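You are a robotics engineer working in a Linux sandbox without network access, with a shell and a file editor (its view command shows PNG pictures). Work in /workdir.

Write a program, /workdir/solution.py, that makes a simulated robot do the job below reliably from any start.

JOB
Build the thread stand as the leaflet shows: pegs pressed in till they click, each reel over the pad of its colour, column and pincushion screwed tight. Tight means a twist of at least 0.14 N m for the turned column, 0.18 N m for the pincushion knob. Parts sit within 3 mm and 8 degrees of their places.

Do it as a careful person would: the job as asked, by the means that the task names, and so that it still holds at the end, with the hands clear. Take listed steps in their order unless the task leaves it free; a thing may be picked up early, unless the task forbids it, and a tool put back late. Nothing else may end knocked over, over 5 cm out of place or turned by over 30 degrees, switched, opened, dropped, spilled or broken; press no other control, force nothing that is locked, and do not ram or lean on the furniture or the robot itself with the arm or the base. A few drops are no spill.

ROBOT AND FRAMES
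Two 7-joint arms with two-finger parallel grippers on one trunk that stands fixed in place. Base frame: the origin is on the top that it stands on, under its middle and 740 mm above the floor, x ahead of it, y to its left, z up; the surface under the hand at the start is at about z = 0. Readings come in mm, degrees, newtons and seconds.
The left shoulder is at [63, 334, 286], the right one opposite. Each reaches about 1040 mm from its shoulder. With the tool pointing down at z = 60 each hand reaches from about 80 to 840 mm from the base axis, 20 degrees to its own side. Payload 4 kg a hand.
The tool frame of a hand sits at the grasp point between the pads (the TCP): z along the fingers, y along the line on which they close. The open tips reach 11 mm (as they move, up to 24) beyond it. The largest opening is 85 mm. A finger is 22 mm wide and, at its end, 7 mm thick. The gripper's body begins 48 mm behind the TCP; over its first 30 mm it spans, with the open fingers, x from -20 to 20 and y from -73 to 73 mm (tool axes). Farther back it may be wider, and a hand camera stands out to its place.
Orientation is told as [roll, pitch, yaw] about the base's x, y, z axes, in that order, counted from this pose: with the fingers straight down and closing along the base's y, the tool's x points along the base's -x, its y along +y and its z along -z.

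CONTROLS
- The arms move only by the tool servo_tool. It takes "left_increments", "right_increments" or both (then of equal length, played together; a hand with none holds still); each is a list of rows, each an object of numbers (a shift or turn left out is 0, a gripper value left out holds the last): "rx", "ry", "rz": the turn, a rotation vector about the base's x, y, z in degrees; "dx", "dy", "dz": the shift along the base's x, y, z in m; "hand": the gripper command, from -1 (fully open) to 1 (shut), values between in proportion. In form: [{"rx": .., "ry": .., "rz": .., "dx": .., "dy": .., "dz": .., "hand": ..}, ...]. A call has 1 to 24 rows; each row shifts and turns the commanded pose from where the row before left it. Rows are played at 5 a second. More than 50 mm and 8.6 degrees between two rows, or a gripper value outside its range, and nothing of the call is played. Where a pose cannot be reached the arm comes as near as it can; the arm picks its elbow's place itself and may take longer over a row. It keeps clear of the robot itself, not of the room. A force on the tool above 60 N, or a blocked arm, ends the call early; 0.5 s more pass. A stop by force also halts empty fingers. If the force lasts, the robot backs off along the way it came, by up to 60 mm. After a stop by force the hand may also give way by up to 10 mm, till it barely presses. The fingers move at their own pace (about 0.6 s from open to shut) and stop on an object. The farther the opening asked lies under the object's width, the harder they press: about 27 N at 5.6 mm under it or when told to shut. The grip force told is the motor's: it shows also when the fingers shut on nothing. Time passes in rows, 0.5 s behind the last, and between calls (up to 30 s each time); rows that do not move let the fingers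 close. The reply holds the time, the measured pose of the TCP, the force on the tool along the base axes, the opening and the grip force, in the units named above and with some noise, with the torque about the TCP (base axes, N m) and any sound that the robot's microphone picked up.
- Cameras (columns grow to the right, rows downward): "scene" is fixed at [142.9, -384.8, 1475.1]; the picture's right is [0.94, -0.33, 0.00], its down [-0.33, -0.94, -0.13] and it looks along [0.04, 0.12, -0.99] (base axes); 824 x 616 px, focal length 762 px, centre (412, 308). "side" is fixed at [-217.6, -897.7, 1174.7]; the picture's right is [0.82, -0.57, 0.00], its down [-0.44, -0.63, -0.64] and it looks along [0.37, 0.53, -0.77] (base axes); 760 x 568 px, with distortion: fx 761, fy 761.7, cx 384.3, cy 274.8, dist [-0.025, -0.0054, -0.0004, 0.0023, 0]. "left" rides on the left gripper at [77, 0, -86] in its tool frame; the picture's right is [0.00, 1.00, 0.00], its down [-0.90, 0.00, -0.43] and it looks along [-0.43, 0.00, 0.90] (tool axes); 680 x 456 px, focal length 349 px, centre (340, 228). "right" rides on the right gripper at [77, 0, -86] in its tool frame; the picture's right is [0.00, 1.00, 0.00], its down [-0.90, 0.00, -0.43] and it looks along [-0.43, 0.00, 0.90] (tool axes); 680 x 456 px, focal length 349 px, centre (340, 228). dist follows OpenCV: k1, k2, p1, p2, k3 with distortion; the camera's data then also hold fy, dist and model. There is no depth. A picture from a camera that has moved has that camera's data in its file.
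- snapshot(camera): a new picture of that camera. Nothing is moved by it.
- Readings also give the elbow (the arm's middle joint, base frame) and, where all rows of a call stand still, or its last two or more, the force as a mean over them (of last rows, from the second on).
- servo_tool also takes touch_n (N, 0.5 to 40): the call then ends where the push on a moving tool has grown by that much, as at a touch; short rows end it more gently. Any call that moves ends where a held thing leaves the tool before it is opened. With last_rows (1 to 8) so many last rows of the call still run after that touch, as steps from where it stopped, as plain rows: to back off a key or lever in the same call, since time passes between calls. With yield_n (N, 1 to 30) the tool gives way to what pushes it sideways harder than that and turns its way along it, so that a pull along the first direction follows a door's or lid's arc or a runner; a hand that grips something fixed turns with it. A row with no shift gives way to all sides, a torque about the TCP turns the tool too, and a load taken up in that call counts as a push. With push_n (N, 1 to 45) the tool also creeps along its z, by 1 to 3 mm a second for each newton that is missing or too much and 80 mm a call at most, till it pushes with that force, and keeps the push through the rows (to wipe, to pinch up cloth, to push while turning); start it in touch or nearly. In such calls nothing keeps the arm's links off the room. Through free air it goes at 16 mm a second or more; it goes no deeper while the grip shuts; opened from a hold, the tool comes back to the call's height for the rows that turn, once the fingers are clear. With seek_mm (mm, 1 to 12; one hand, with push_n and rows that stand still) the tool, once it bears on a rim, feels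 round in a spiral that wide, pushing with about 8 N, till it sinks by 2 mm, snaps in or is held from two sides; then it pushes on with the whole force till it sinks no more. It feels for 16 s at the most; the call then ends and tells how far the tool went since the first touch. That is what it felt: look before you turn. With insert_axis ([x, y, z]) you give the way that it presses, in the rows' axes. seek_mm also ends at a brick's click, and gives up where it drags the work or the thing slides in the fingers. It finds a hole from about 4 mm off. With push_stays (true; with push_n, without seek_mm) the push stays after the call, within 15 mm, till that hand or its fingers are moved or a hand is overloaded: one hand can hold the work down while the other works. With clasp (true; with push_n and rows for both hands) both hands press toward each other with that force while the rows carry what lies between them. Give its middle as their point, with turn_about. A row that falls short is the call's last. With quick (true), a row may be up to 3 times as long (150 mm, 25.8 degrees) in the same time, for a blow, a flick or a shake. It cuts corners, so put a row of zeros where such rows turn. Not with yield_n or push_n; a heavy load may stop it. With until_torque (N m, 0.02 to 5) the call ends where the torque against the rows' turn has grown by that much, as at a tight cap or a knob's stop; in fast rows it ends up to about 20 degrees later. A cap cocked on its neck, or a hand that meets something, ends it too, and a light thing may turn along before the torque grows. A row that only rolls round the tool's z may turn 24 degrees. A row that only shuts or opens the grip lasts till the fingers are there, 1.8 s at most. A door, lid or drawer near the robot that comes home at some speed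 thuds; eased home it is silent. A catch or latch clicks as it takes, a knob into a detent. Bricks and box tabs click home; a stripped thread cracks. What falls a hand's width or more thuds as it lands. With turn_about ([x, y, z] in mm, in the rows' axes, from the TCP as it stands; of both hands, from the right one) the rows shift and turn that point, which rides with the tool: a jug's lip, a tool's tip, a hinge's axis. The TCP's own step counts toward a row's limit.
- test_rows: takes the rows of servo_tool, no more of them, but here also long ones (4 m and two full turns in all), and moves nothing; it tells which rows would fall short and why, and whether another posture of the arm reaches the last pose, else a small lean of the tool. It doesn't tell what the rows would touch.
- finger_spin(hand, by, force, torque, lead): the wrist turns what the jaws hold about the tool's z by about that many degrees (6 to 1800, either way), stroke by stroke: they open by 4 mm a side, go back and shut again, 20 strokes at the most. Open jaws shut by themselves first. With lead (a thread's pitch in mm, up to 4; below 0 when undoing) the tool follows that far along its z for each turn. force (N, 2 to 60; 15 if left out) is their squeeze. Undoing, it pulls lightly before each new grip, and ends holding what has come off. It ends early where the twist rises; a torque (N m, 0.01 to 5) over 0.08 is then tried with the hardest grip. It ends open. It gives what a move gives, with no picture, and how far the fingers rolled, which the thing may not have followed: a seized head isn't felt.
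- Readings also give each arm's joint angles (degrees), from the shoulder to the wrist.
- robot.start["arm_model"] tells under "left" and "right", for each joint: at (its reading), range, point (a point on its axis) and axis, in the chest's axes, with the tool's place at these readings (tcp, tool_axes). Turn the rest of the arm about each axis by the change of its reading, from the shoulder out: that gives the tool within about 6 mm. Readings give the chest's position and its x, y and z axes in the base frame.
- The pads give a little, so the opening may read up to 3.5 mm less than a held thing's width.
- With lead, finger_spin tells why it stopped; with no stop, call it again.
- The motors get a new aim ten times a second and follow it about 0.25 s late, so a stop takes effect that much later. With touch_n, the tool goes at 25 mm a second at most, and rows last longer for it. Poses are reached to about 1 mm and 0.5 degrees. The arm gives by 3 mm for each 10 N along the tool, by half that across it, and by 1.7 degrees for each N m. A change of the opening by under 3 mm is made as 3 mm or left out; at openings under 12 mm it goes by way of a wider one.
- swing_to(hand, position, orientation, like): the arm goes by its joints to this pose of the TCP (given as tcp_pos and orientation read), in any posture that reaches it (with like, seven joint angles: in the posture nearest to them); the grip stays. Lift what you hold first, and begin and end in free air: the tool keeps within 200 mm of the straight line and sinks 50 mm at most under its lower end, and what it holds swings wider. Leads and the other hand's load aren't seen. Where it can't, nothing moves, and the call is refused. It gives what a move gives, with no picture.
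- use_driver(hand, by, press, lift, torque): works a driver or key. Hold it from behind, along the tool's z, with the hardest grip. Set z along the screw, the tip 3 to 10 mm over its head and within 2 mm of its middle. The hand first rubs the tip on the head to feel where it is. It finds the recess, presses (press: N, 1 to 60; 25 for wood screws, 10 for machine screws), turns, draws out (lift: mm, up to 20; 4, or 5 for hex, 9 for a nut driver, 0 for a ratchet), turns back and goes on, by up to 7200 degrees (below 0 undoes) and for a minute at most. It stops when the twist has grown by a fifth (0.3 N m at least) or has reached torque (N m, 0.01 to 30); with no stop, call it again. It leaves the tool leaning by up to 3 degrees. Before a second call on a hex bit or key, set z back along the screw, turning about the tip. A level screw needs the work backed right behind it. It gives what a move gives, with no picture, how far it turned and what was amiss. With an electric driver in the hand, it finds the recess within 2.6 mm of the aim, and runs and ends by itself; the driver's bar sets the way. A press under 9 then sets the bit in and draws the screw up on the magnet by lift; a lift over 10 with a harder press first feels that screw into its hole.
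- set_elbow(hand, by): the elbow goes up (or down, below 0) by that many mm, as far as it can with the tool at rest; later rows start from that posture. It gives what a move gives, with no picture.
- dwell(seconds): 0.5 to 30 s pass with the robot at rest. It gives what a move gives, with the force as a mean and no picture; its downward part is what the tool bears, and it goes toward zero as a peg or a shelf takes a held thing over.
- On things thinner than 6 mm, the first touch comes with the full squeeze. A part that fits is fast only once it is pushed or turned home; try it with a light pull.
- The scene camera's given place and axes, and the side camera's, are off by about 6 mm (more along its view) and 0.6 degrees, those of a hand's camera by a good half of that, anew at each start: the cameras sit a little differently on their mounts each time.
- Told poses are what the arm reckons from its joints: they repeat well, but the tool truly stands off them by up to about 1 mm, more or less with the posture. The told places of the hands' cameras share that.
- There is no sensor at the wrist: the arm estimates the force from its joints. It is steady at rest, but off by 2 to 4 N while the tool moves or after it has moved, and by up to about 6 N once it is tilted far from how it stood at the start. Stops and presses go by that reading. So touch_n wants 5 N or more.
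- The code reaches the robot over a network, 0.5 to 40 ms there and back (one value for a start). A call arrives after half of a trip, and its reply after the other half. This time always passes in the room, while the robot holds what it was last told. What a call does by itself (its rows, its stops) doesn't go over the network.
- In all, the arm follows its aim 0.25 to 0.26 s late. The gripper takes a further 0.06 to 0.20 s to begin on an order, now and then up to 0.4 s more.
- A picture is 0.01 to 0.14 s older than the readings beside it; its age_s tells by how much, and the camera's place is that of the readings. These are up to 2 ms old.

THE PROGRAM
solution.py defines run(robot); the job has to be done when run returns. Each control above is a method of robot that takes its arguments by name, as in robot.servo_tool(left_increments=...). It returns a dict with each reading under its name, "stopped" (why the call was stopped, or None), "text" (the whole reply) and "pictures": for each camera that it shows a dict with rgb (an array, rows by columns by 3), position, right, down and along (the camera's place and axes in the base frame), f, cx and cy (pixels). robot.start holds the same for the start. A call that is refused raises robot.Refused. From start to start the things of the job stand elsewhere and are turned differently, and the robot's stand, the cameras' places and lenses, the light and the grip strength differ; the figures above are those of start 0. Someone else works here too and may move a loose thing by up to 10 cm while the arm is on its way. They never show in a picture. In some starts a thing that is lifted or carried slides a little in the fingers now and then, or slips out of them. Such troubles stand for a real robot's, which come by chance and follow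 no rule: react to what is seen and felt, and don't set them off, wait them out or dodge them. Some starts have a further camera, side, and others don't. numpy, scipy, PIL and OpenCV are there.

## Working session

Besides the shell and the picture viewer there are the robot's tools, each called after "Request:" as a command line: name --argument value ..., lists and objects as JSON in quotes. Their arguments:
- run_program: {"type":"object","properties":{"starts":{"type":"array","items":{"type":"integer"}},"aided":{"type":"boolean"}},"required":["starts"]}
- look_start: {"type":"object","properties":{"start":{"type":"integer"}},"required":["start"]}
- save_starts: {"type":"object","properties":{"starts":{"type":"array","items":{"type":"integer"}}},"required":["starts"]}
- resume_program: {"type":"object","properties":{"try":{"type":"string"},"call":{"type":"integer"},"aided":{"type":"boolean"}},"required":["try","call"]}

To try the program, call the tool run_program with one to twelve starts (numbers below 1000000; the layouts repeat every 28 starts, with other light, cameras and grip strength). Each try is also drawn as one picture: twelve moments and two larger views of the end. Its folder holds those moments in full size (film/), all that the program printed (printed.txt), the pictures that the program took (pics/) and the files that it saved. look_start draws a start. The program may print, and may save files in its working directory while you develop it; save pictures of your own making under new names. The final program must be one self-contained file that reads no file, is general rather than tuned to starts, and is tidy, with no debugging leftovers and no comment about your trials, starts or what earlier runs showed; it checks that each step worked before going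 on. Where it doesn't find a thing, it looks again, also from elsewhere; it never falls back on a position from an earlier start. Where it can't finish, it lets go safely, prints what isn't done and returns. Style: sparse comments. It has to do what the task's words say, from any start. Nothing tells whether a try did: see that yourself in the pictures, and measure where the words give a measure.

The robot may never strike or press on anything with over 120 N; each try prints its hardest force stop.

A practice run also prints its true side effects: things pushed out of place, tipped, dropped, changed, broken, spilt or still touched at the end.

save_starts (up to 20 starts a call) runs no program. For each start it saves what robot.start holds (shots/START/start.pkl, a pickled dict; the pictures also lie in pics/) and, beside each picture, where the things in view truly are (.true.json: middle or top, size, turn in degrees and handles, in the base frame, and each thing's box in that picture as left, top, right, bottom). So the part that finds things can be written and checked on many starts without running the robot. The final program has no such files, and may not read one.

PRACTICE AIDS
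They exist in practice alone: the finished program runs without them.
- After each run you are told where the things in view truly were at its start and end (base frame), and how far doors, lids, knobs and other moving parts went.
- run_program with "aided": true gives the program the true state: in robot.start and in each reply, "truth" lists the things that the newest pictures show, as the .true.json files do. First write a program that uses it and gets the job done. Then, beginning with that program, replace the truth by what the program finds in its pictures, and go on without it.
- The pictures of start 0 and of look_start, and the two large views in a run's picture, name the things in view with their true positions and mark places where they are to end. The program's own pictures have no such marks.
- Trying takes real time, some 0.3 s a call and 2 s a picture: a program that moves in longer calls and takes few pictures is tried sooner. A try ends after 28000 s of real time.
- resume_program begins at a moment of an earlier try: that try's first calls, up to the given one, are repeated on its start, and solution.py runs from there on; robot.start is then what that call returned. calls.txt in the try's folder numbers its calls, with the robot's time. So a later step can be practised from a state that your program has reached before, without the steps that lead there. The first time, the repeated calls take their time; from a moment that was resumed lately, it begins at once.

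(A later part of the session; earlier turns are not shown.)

```bash
cd /workdir; cat > /tmp/t.py <<'E'
import json,pickle,numpy as np
for s in range(40):
    th={}
    for c in ['scene','right','left','side']:
        try: d=json.load(open(f'shots/{s}/pics/000_{c}.true.json'))
        except: continue
        for i,t in enumerate(d['things']):
            th[(t['name'],tuple(t['centre']))]=t
    st=pickle.load(open(f'shots/{s}/start.pkl','rb'))
    print('==',s,st['left_tcp_pos'],st['right_tcp_pos'],st['chest position'],list(st['pictures']), st['pictures']['scene']['position'])
    if s<28:
      print('  '+'; '.join(f"{t['name'].replace('thread stand ','').replace(' cotton reel','')} {[int(x) for x in t['centre']]} y{int(t['yaw'])}"+(f" T{t['tilt']}" if t['tilt'] else '') for t in th.values()))
E
python3 /tmp/t.py
```

```text
== 0 [542.0, -37.2, 326.3] [418.8, -449.5, 349.6] [-0.1, 0.0, 285.7] ['scene', 'right', 'left', 'side'] [ 142.9 -384.8 1475.1]
  foot [358, -145, 18] y97; red [381, 148, 31] y84; yellow [152, 214, 23] y-110; green [324, 262, 23] y-54; blue [222, 33, 31] y61; white [159, 126, 23] y177; pin dish [324, -586, 14] y-34 T7; wooden peg [225, -330, 42] y-90; wooden peg [225, -380, 42] y-90; wooden peg [225, -430, 42] y-90; wooden peg [225, -480, 42] y-90; wooden peg [225, -530, 42] y-90; turned column [300, -330, 63] y-90; pincushion knob [380, -346, 33] y-164; leaflet [612, -169, 133] y-88; board [330, -430, 12] y-90
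== 1 [452.1, 437.8, 324.8] [375.7, -12.9, 279.2] [0.0, 0.0, 285.8] ['scene', 'right', 'left', 'side'] [-175.4  136.  1435.1]
  foot [267, 189, 18] y-87; red [247, 606, 26] y-105 T15; yellow [215, 517, 31] y149; green [252, 350, 31] y165; blue [170, 404, 31] y-25; white [110, 531, 23] y175; pin dish [271, -220, 15] y-142 T9; wooden peg [175, 20, 42] y-90; wooden peg [175, -30, 42] y-90; wooden peg [175, -80, 42] y-90; wooden peg [175, -130, 42] y-90; wooden peg [175, -180, 42] y-90; turned column [250, 20, 63] y-90; pincushion knob [358, -35, 33] y42; board [280, -80, 12] y-90; leaflet [565, 157, 133] y-90
== 2 [537.3, -81.5, 306.3] [387.2, -381.6, 330.0] [0.0, 0.0, 285.9] ['scene', 'right', 'left', 'side'] [  52.9 -236.7 1051.7]
  foot [292, -70, 18] y73; red [359, 211, 31] y-113; yellow [160, 235, 23] y95; green [377, 280, 31] y133; blue [157, 174, 15] y78 T90; white [164, 298, 15] y-95 T90; pin dish [302, -451, 16] y-89; wooden peg [225, -230, 42] y-90; wooden peg [225, -280, 42] y-90; wooden peg [225, -330, 42] y-90; wooden peg [225, -380, 42] y-90; wooden peg [225, -430, 42] y-90; turned column [300, -230, 63] y-90; pincushion knob [391, -220, 33] y-128; leaflet [603, -21, 133] y-84; board [330, -330, 12] y-90
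== 3 [423.6, 178.6, 317.6] [436.5, -145.9, 314.1] [0.0, -0.2, 285.8] ['scene', 'right', 'left', 'side'] [ 218.9  -51.6 1101.9]
  foot [299, 135, 18] y-65; red [292, 510, 31] y12; yellow [156, 530, 23] y-125; green [296, 276, 31] y-26; blue [162, 356, 16] y95 T90; white [147, 441, 23] y33; pin dish [319, -264, 16] y177; wooden peg [225, -30, 42] y-90; wooden peg [225, -80, 42] y-90; wooden peg [225, -130, 42] y-90; wooden peg [225, -180, 42] y-90; wooden peg [225, -230, 42] y-90; turned column [300, -30, 63] y-90; pincushion knob [344, -98, 33] y-113; leaflet [589, 220, 133] y-93; board [330, -130, 12] y-90
== 4 [540.2, -59.7, 299.4] [402.5, -576.6, 312.7] [-0.1, 0.2, 285.7] ['scene', 'right', 'left', 'side'] [ 230.9 -183.8 1156.2]
  foot [220, -20, 18] y-80; red [277, 312, 31] y158; yellow [161, 318, 31] y-161; green [336, 183, 31] y-154; blue [66, 160, 23] y40; white [225, 369, 31] y37; pin dish [265, -439, 13] y142 T6; wooden peg [175, -230, 42] y-90; wooden peg [175, -280, 42] y-90; wooden peg [175, -330, 42] y-90; wooden peg [175, -380, 42] y-90; turned column [250, -180, 63] y-90; pincushion knob [313, -280, 33] y94; leaflet [531, 81, 133] y-89; board [280, -280, 12] y-90
== 5 [537.7, -77.6, 294.5] [441.1, -548.6, 289.8] [0.1, -0.1, 285.9] ['scene', 'right', 'left', 'side'] [  82.2  -65.4 1069.6]
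  foot [339, -171, 18] y-163; red [302, 199, 31] y-96; yellow [201, 218, 31] y123; green [381, -2, 31] y180; blue [146, 23, 23] y-19; white [157, 107, 15] y102 T90; pin dish [319, -536, 16] y-178; wooden peg [225, -330, 42] y-90; wooden peg [225, -380, 42] y-90; wooden peg [225, -430, 42] y-90; wooden peg [225, -480, 42] y-90; wooden peg [225, -530, 42] y-90; turned column [300, -330, 63] y-90; pincushion knob [394, -352, 33] y75; leaflet [596, -88, 133] y-96; board [330, -430, 12] y-90
== 6 [542.4, -34.1, 285.2] [441.5, -497.1, 263.5] [0.1, -0.1, 285.8] ['scene', 'right', 'left', 'side'] [ -52.   102.5 1043.4]
  foot [281, -112, 18] y113; red [327, 174, 31] y12; yellow [176, 276, 31] y14; green [236, 327, 15] y-178 T90; blue [74, 85, 23] y47; white [179, 192, 31] y-81; pin dish [265, -458, 16] y-90; wooden peg [175, -280, 42] y-90; wooden peg [175, -330, 42] y-90; wooden peg [175, -380, 42] y-90; wooden peg [175, -430, 42] y-90; wooden peg [175, -480, 42] y-90; turned column [250, -280, 63] y-90; pincushion knob [336, -319, 33] y147; leaflet [539, -82, 133] y-91; board [280, -380, 12] y-90
== 7 [374.1, -35.9, 247.0] [371.6, -474.1, 353.4] [0.0, 0.0, 285.7] ['scene', 'right', 'left', 'side'] [  -2.6  -25.9 1083.6]
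  foot [275, -112, 18] y134; red [343, 169, 31] y-71; yellow [98, 139, 23] y-43; green [237, 217, 31] y41; blue [114, 30, 23] y114; white [198, 320, 15] y4 T90; pin dish [265, -458, 16] y-90; wooden peg [175, -280, 42] y-90; wooden peg [175, -330, 42] y-90; wooden peg [175, -380, 42] y-90; wooden peg [175, -430, 42] y-90; wooden peg [175, -480, 42] y-90; turned column [250, -280, 63] y-90; pincushion knob [340, -312, 33] y49; leaflet [557, -145, 133] y-88; reel board [280, 150, 9] y-90
== 8 [539.9, -60.3, 314.2] [441.2, -620.3, 278.4] [-0.0, 0.0, 285.9] ['scene', 'right', 'left', 'side'] [ 213.2  -29.7 1086.6]
  foot [354, -163, 18] y156; red [313, 184, 31] y-131; yellow [141, 199, 23] y-152; green [406, 3, 31] y84; blue [159, 34, 15] y90 T90; white [211, 167, 31] y-108; pin dish [300, -586, 14] y173 T7; wooden peg [225, -330, 42] y-90; wooden peg [225, -380, 42] y-90; wooden peg [225, -430, 42] y-90; wooden peg [225, -480, 42] y-90; wooden peg [225, -530, 42] y-90; turned column [300, -330, 63] y-90; pincushion knob [414, -495, 33] y-160; leaflet [592, -95, 133] y-90; board [330, -430, 12] y-90
== 9 [453.3, -75.2, 354.4] [429.4, -456.5, 247.1] [-0.0, 0.1, 285.6] ['scene', 'right', 'left', 'side'] [  52.3  -63.  1028.1]
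  foot [297, -69, 18] y-84; red [415, 126, 31] y-25; yellow [151, 241, 23] y99; green [367, 195, 31] y147; blue [151, 108, 23] y-80; white [206, 196, 31] y57; pin dish [315, -408, 16] y-90; wooden peg [225, -230, 42] y-90; wooden peg [225, -280, 42] y-90; wooden peg [225, -330, 42] y-90; wooden peg [225, -380, 42] y-90; wooden peg [225, -430, 42] y-90; turned column [300, -230, 63] y-90; pincushion knob [373, -274, 33] y-179; board [330, -330, 12] y-90; leaflet [589, -50, 133] y-92
== 10 [365.4, 459.2, 334.4] [374.5, 37.0, 294.6] [-0.2, -0.0, 285.8] ['scene', 'right', 'left', 'side'] [ -39.9   22.4 1046.3]
  foot [232, 253, 18] y-180; red [279, 529, 31] y-8; yellow [51, 611, 15] y-97 T90; green [260, 635, 31] y-19; blue [11, 534, 23] y-46; white [164, 523, 31] y116; pin dish [215, -108, 16] y-90; wooden peg [125, 70, 42] y-90; wooden peg [125, 20, 42] y-90; wooden peg [125, -30, 42] y-90; wooden peg [125, -80, 42] y-90; wooden peg [125, -130, 42] y-90; turned column [200, 70, 63] y-90; pincushion knob [229, -13, 33] y151; leaflet [484, 240, 133] y-89; board [230, -30, 12] y-90
== 11 [543.5, -15.5, 279.9] [368.2, -530.6, 348.2] [-0.0, 0.0, 285.8] ['scene', 'right', 'left', 'side'] [ 140.3 -140.7 1104. ]
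  foot [267, -110, 18] y-66; red [237, 160, 31] y29; yellow [122, 121, 23] y65; green [307, 302, 23] y-121; blue [111, 42, 23] y178; white [129, 239, 26] y124 T15; pin dish [265, -458, 16] y-90; wooden peg [175, -280, 42] y-90; wooden peg [175, -330, 42] y-90; wooden peg [175, -380, 42] y-90; wooden peg [175, -430, 42] y-90; wooden peg [175, -480, 42] y-90; turned column [250, -280, 63] y-90; pincushion knob [336, -366, 33] y-110; leaflet [548, -94, 133] y-86; board [280, -380, 12] y-90
== 12 [453.3, -78.0, 339.2] [415.7, -461.9, 271.4] [0.1, 0.1, 285.7] ['scene', 'right', 'left', 'side'] [  59.   -18.1 1078.1]
  foot [357, -144, 18] y-9; red [296, 192, 31] y-13; yellow [269, 123, 31] y-169; green [371, 261, 23] y104; blue [137, -9, 23] y-25; white [144, 205, 23] y-14; pin dish [315, -508, 16] y-90; wooden peg [225, -330, 42] y-90; wooden peg [225, -380, 42] y-90; wooden peg [225, -430, 42] y-90; wooden peg [225, -480, 42] y-90; wooden peg [225, -530, 42] y-90; turned column [300, -330, 63] y-90; pincushion knob [395, -335, 33] y-107; board [330, -430, 12] y-90; leaflet [587, -214, 133] y-92
== 13 [375.6, -17.4, 267.2] [401.1, -623.4, 296.9] [0.0, 0.2, 285.9] ['scene', 'right', 'left', 'side'] [  99.1 -119.2 1092.5]
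  foot [331, -185, 18] y-97; red [338, 168, 31] y115; yellow [149, 171, 23] y33; green [383, -13, 31] y-71; blue [160, -1, 15] y97 T90; white [259, 214, 31] y95; pin dish [315, -508, 16] y-90; wooden peg [225, -330, 42] y-90; wooden peg [225, -380, 42] y-90; wooden peg [225, -430, 42] y-90; wooden peg [225, -480, 42] y-90; wooden peg [225, -530, 42] y-90; turned column [300, -330, 63] y-90; pincushion knob [364, -385, 33] y-52; reel board [330, 100, 9] y-90; leaflet [593, -155, 133] y-90
== 14 [376.2, -13.5, 261.2] [169.1, -662.7, 321.4] [-0.0, -0.1, 285.9] ['scene', 'right', 'left', 'side'] [ 196.2 -447.8 1083.3]
  foot [280, -217, 18] y-5; red [301, -24, 31] y155; yellow [214, 220, 16] y174 T90; green [240, 154, 31] y81; blue [193, -74, 31] y11; white [97, 158, 23] y-175; pin dish [258, -575, 16] y27; wooden peg [175, -380, 42] y-90; wooden peg [175, -430, 42] y-90; wooden peg [175, -480, 42] y-90; wooden peg [175, -530, 42] y-90; wooden peg [175, -580, 42] y-90; turned column [250, -380, 63] y-90; pincushion knob [340, -433, 33] y-139; reel board [280, 50, 9] y-90; leaflet [557, -210, 133] y-91
== 15 [543.3, 16.3, 304.0] [191.4, -643.8, 285.1] [0.1, 0.1, 285.7] ['scene', 'right', 'left', 'side'] [  48.2  -70.4 1138.3]
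  foot [303, -75, 18] y-83; red [299, 221, 31] y-100; yellow [192, 342, 31] y147; green [351, 275, 31] y-167; blue [130, 206, 23] y169; white [197, 216, 31] y112; pin dish [322, -365, 16] y-95; wooden peg [225, -230, 42] y-90; wooden peg [225, -280, 42] y-90; wooden peg [225, -330, 42] y-90; wooden peg [225, -380, 42] y-90; wooden peg [225, -430, 42] y-90; turned column [300, -230, 63] y-90; pincushion knob [377, -252, 33] y-72; leaflet [591, -180, 133] y-91; reel board [322, 215, 9] y-88
== 16 [490.1, 490.9, 300.7] [376.5, -1.6, 345.3] [-0.1, 0.1, 285.8] ['scene', 'right', 'left', 'side'] [  98.2  330.6 1461.4]
  foot [254, 206, 18] y-85; red [236, 616, 15] y3 T90; yellow [115, 532, 23] y170; green [237, 447, 31] y6; blue [162, 370, 31] y103; white [109, 441, 23] y-103; pin dish [249, -210, 16] y96; wooden peg [175, 20, 42] y-90; wooden peg [175, -30, 42] y-90; wooden peg [175, -80, 42] y-90; wooden peg [175, -130, 42] y-90; wooden peg [175, -180, 42] y-90; turned column [250, 20, 63] y-90; pincushion knob [340, -97, 33] y50; leaflet [543, 309, 133] y-94; board [280, -80, 12] y-90
== 17 [374.9, -32.8, 353.8] [422.5, -463.5, 299.8] [0.1, -0.2, 285.6] ['scene', 'right', 'left', 'side'] [ -43.   -58.9 1098.2]
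  foot [285, -68, 18] y46; red [401, 110, 31] y-81; yellow [222, 373, 15] y178 T90; green [293, 361, 23] y-176; blue [150, 143, 23] y164; white [265, 267, 31] y-122; pin dish [314, -479, 14] y-89 T8; wooden peg [225, -230, 42] y-90; wooden peg [225, -280, 42] y-90; wooden peg [225, -330, 42] y-90; wooden peg [225, -380, 42] y-90; wooden peg [225, -430, 42] y-90; turned column [300, -230, 63] y-90; pincushion knob [371, -283, 33] y178; board [330, -330, 12] y-90; leaflet [586, 17, 133] y-87
== 18 [542.5, 33.6, 326.5] [394.7, -373.5, 335.1] [-0.1, 0.0, 285.7] ['scene', 'right', 'left', 'side'] [ 101.4  -59.9 1081.7]
  foot [223, -23, 18] y-72; red [324, 148, 31] y176; yellow [218, 276, 31] y18; green [234, 436, 15] y-7 T90; blue [78, 239, 23] y-67; white [130, 391, 26] y91 T15; pin dish [259, -314, 16] y89; wooden peg [175, -180, 42] y-90; wooden peg [175, -230, 42] y-90; wooden peg [175, -280, 42] y-90; wooden peg [175, -330, 42] y-90; wooden peg [175, -380, 42] y-90; turned column [250, -180, 63] y-90; pincushion knob [364, -179, 33] y-164; leaflet [546, 69, 133] y-88; board [280, -280, 12] y-90
== 19 [375.3, -3.7, 253.1] [377.9, -390.5, 337.3] [-0.0, 0.0, 285.9] ['scene', 'right', 'left', 'side'] [  45.7 -136.1 1065.4]
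  foot [272, -78, 18] y-25; red [404, 156, 31] y117; yellow [157, 248, 23] y-166; green [371, 220, 31] y-64; blue [130, 177, 23] y139; white [222, 268, 31] y-4; pin dish [315, -443, 16] y22; wooden peg [225, -230, 42] y-90; wooden peg [225, -280, 42] y-90; wooden peg [225, -330, 42] y-90; wooden peg [225, -380, 42] y-90; wooden peg [225, -430, 42] y-90; turned column [300, -230, 63] y-90; pincushion knob [376, -266, 33] y-151; leaflet [593, -28, 133] y-88; reel board [330, 200, 9] y-90
== 20 [374.3, -37.9, 256.0] [475.2, -570.4, 248.6] [-0.1, 0.1, 285.9] ['scene', 'right', 'left', 'side'] [  39.5   -2.1 1067.7]
  foot [350, -159, 18] y-170; red [329, 170, 31] y8; yellow [272, 195, 31] y-69; green [410, 9, 31] y-105; blue [118, -8, 23] y44; white [157, 113, 23] y22; pin dish [322, -559, 16] y-119; wooden peg [225, -330, 42] y-90; wooden peg [225, -380, 42] y-90; wooden peg [225, -430, 42] y-90; wooden peg [225, -480, 42] y-90; wooden peg [225, -530, 42] y-90; turned column [300, -330, 63] y-90; pincushion knob [410, -306, 33] y-153; reel board [330, 100, 9] y-90; board [330, -430, 12] y-90
== 21 [539.8, -65.5, 285.7] [397.0, -485.2, 339.5] [-0.1, 0.1, 285.6] ['scene', 'right', 'left', 'side'] [ 353.7  -36.4 1120.7]
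  foot [321, -186, 18] y-85; red [393, -12, 31] y111; yellow [142, 180, 23] y114; green [365, 277, 15] y179 T90; blue [163, 24, 23] y-103; white [153, 121, 15] y89 T90; pin dish [308, -570, 15] y83 T9; wooden peg [225, -330, 42] y-90; wooden peg [225, -380, 42] y-90; wooden peg [225, -430, 42] y-90; wooden peg [225, -480, 42] y-90; wooden peg [225, -530, 42] y-90; turned column [300, -330, 63] y-90; pincushion knob [365, -456, 33] y-161; leaflet [600, -110, 133] y-91; board [330, -430, 12] y-90
== 22 [372.7, -54.9, 251.2] [399.4, -483.0, 309.7] [0.0, -0.0, 285.9] ['scene', 'right', 'left', 'side'] [  32.4   58.7 1047.5]
  foot [290, -161, 18] y156; red [378, 143, 31] y58; yellow [149, 110, 23] y70; green [293, 193, 31] y-97; blue [169, 34, 15] y87 T90; white [201, 176, 31] y25; pin dish [299, -585, 14] y84 T7; wooden peg [225, -330, 42] y-90; wooden peg [225, -380, 42] y-90; wooden peg [225, -430, 42] y-90; wooden peg [225, -480, 42] y-90; wooden peg [225, -530, 42] y-90; turned column [300, -330, 63] y-90; pincushion knob [397, -383, 33] y65; leaflet [604, -82, 133] y-96; reel board [330, 100, 9] y-90
== 23 [245.5, 768.0, 245.3] [375.7, 24.7, 268.5] [-0.1, -0.2, 285.7] ['scene', 'right', 'left', 'side'] [-203.9  517.4 1473.5]
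  foot [226, 189, 18] y-94; red [298, 389, 31] y-77; yellow [159, 529, 31] y-145; green [290, 559, 31] y66; blue [107, 431, 23] y-69; white [193, 475, 31] y13; pin dish [264, -238, 13] y-39 T7; wooden peg [175, 20, 42] y-90; wooden peg [175, -30, 42] y-90; wooden peg [175, -80, 42] y-90; wooden peg [175, -130, 42] y-90; wooden peg [175, -180, 42] y-90; turned column [250, 20, 63] y-90; pincushion knob [281, -111, 33] y107; leaflet [547, 99, 133] y-91; board [280, -80, 12] y-90
== 24 [479.0, 580.4, 248.1] [372.6, 52.7, 304.7] [-0.1, -0.1, 285.9] ['scene', 'right', 'left', 'side'] [ -21.   196.8 1434.2]
  foot [236, 235, 18] y109; red [255, 594, 31] y88; yellow [114, 506, 31] y-71; green [191, 514, 31] y131; blue [28, 440, 23] y83; white [50, 599, 23] y96; pin dish [215, -108, 16] y-90; wooden peg [125, 70, 42] y-90; wooden peg [125, 20, 42] y-90; wooden peg [125, -30, 42] y-90; wooden peg [125, -80, 42] y-90; wooden peg [125, -130, 42] y-90; turned column [200, 70, 63] y-90; pincushion knob [308, -121, 33] y76; leaflet [478, 319, 133] y-88; board [230, -30, 12] y-90
== 25 [373.0, -48.9, 271.1] [430.6, -617.1, 246.6] [-0.0, 0.1, 285.8] ['scene', 'right', 'left', 'side'] [  10.9 -141.5 1130.3]
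  foot [291, -71, 18] y-71; red [387, 289, 31] y-46; yellow [156, 322, 23] y29; green [397, 141, 31] y-79; blue [147, 121, 23] y-95; white [212, 243, 31] y69; pin dish [321, -453, 16] y71; wooden peg [225, -230, 42] y-90; wooden peg [225, -280, 42] y-90; wooden peg [225, -330, 42] y-90; wooden peg [225, -380, 42] y-90; wooden peg [225, -430, 42] y-90; turned column [300, -230, 63] y-90; pincushion knob [409, -219, 33] y117; leaflet [587, -61, 133] y-87; reel board [330, 200, 9] y-90
== 26 [452.6, -77.6, 353.3] [429.5, -491.2, 338.7] [0.0, 0.1, 286.0] ['scene', 'right', 'left', 'side'] [  47.4   44.1 1027.8]
  foot [309, -152, 18] y-84; red [351, 145, 31] y-179; yellow [167, 115, 23] y-117; green [398, -4, 31] y173; blue [132, -10, 23] y169; white [203, 198, 31] y-165; pin dish [315, -508, 16] y-90; wooden peg [225, -330, 42] y-90; wooden peg [225, -380, 42] y-90; wooden peg [225, -430, 42] y-90; wooden peg [225, -480, 42] y-90; wooden peg [225, -530, 42] y-90; turned column [300, -330, 63] y-90; pincushion knob [329, -398, 33] y-5; leaflet [589, -68, 133] y-88; board [330, -430, 12] y-90
== 27 [542.5, -33.2, 313.9] [383.7, -496.3, 353.6] [-0.2, 0.1, 286.0] ['scene', 'right', 'left', 'side'] [   9.4 -115.  1088. ]
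  foot [303, -74, 18] y-96; red [300, 215, 31] y-33; yellow [181, 311, 27] y67 T16; green [289, 369, 15] y174 T90; blue [124, 158, 23] y-123; white [235, 200, 31] y-90; pin dish [310, -397, 16] y134; wooden peg [225, -230, 42] y-90; wooden peg [225, -280, 42] y-90; wooden peg [225, -330, 42] y-90; wooden peg [225, -380, 42] y-90; wooden peg [225, -430, 42] y-90; turned column [300, -230, 63] y-90; pincushion knob [403, -277, 33] y-170; leaflet [600, -107, 133] y-89; board [330, -330, 12] y-90
== 28 [539.5, -64.9, 298.6] [378.7, -438.9, 322.1] [-0.1, -0.0, 285.9] ['scene', 'right', 'left', 'side'] [  52.5  139.2 1066.1]
== 29 [440.8, 445.7, 300.2] [371.0, -58.0, 297.9] [0.1, 0.1, 285.7] ['scene', 'right', 'left', 'side'] [ -26.3 -133.2 1061.8]
== 30 [373.2, -50.4, 253.6] [453.2, -433.1, 274.6] [0.2, -0.1, 285.9] ['scene', 'right', 'left', 'side'] [ -56.2  -24.1 1032.3]
== 31 [499.2, 216.4, 288.8] [495.1, -225.3, 252.3] [-0.1, 0.1, 285.9] ['scene', 'right', 'left', 'side'] [ -32.8   -1.6 1069.4]
== 32 [372.6, -52.8, 264.1] [383.7, -496.1, 347.5] [0.3, 0.1, 285.9] ['scene', 'right', 'left', 'side'] [-96.3  -8.1 799.3]
== 33 [369.0, -73.2, 330.8] [445.8, -500.5, 257.2] [0.0, -0.0, 285.8] ['scene', 'right', 'left', 'side'] [  57.4   -7.2 1061.8]
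== 34 [534.5, -97.2, 255.6] [406.7, -551.4, 336.0] [-0.0, 0.1, 285.7] ['scene', 'right', 'left', 'side'] [  64.9 -109.2 1126.5]
== 35 [373.5, -46.6, 254.3] [362.1, -512.7, 330.8] [0.1, 0.0, 285.8] ['scene', 'right', 'left', 'side'] [ 241.8 -216.4 1104.8]
== 36 [372.5, -53.7, 262.7] [452.0, -602.0, 278.5] [0.1, 0.1, 286.0] ['scene', 'right', 'left', 'side'] [ -24.6   18.8 1041.3]
== 37 [372.8, -51.7, 281.8] [431.8, -615.1, 328.2] [-0.0, -0.1, 285.8] ['scene', 'right', 'left', 'side'] [   2.2 -176.3 1104.3]
== 38 [417.7, 626.1, 278.2] [376.4, 6.3, 278.3] [0.1, 0.1, 285.6] ['scene', 'right', 'left', 'side'] [ -54.2  336.8 1079.8]
== 39 [540.9, -54.1, 324.2] [400.9, -413.0, 282.2] [-0.0, 0.1, 285.9] ['scene', 'right', 'left', 'side'] [ -30.6  116.7 1024. ]
```

```bash
cd /workdir; mkdir -p my; python3 -c "
import cv2,numpy as np
for k in range(0,28,6):
    ims=[]
    for s in range(k,k+6):
        im=cv2.imread(f'shots/{s}/pics/000_scene.png'); im=cv2.resize(im,(660,493),interpolation=cv2.INTER_AREA)
        cv2.putText(im,str(s),(10,30),0,1,(0,255,255),2); ims.append(im)
    cv2.imwrite(f'my/m{k}.png',np.vstack([np.hstack(ims[:3]),np.hstack(ims[3:])]))
"
```

```text
(no output)
```

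View /workdir/my/m0.png

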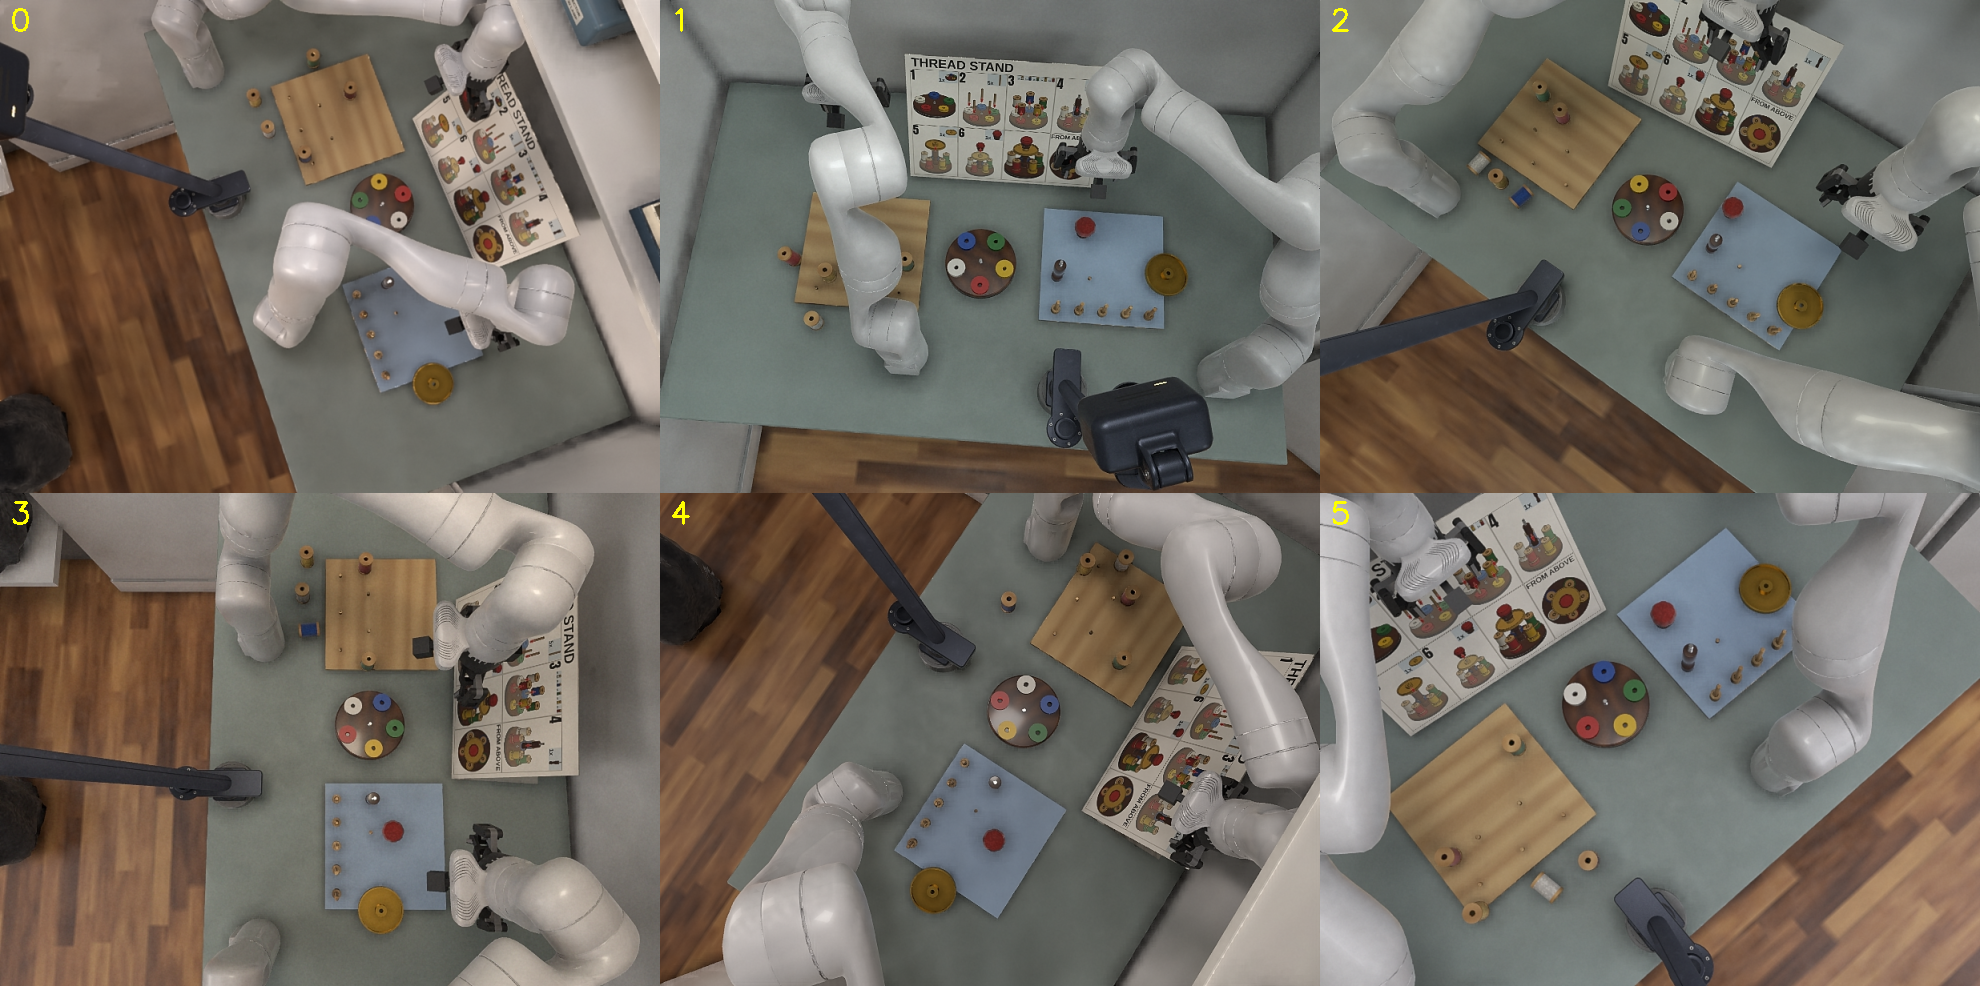

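View /workdir/my/m6.png

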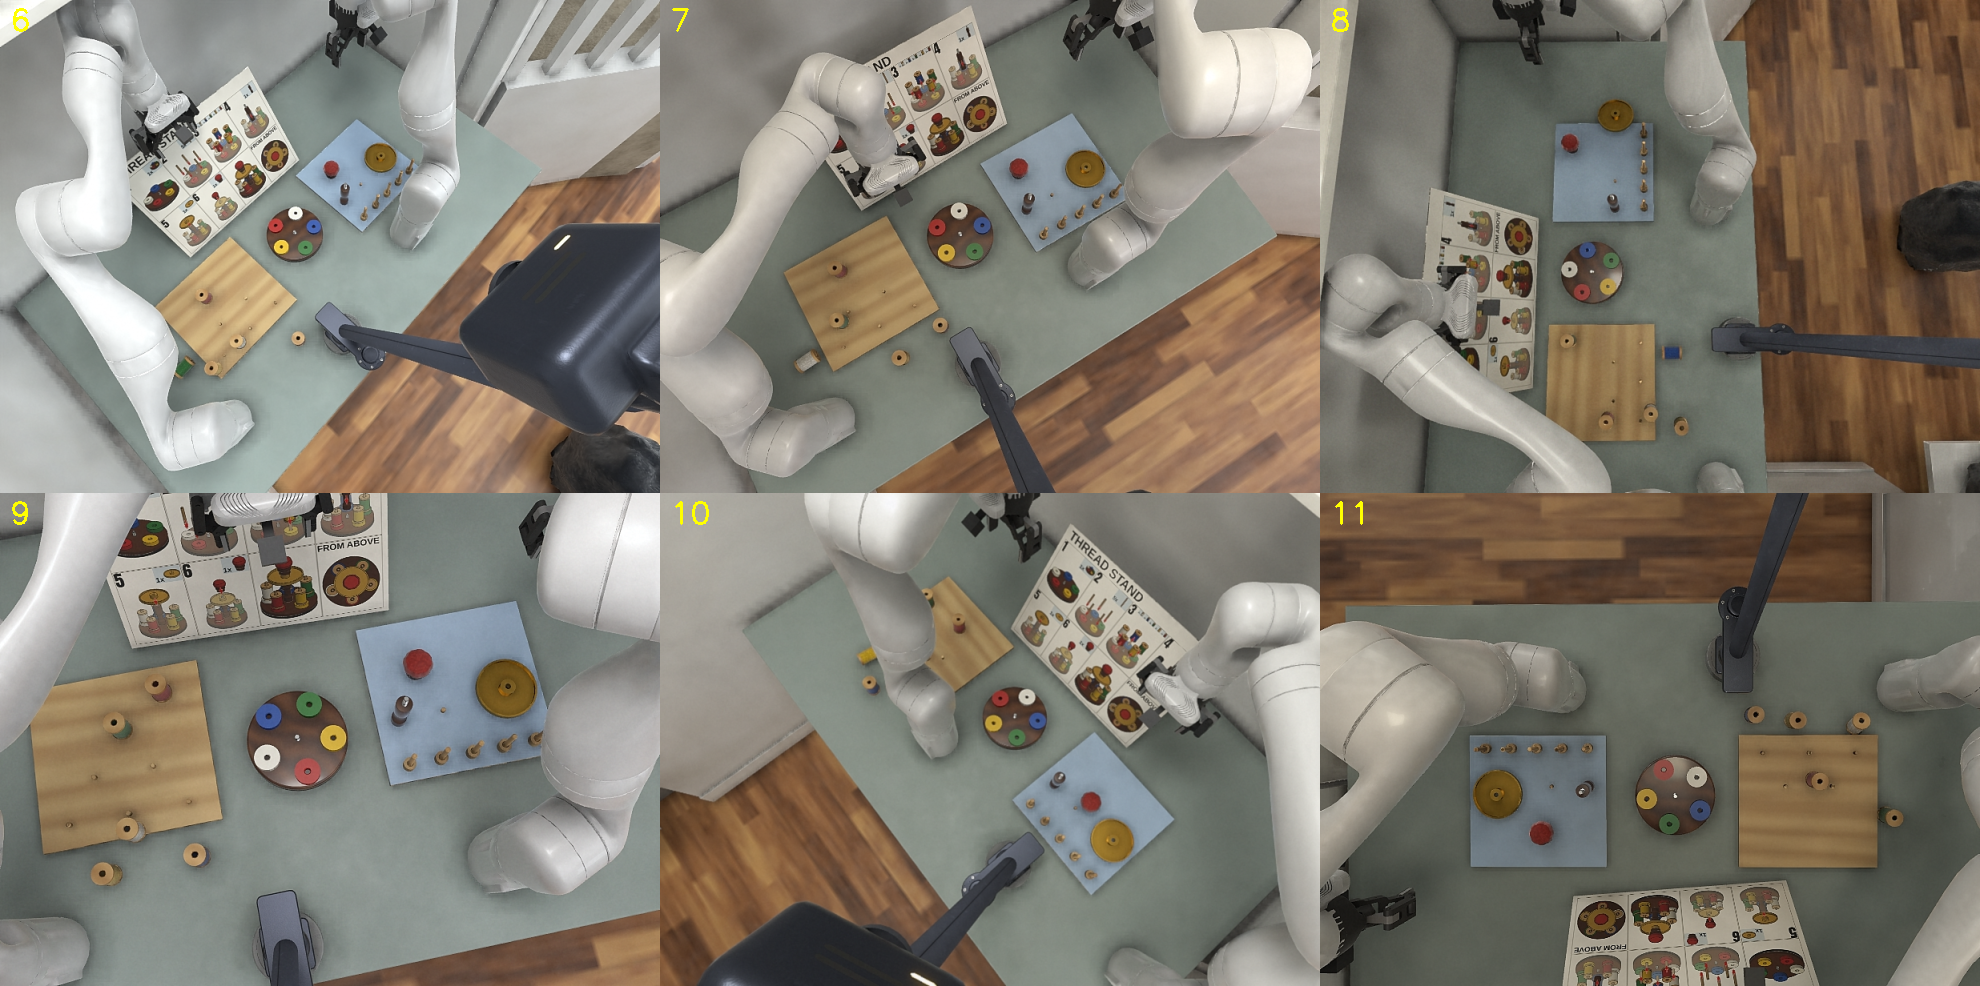

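```bash
cd /workdir; python3 -c "
import cv2,numpy as np
ims=[]
for s in [1,3,10,14,23,32]:
    im=cv2.imread(f'shots/{s}/pics/000_side.png'); im=cv2.resize(im,(660,493),interpolation=cv2.INTER_AREA)
    cv2.putText(im,str(s),(10,30),0,1,(0,255,255),2); ims.append(im)
cv2.imwrite(f'my/side.png',np.vstack([np.hstack(ims[:3]),np.hstack(ims[3:])]))
ims=[]
for s in [1,7,10,13,19,20]:
    im=cv2.imread(f'shots/{s}/pics/000_left.png'); im=cv2.rotate(im,cv2.ROTATE_180); im=cv2.resize(im,(660,443),interpolation=cv2.INTER_AREA)
    cv2.putText(im,str(s),(10,30),0,1,(0,255,255),2); ims.append(im)
cv2.imwrite(f'my/left.png',np.vstack([np.hstack(ims[:3]),np.hstack(ims[3:])]))
"
```

```text
(no output)
```

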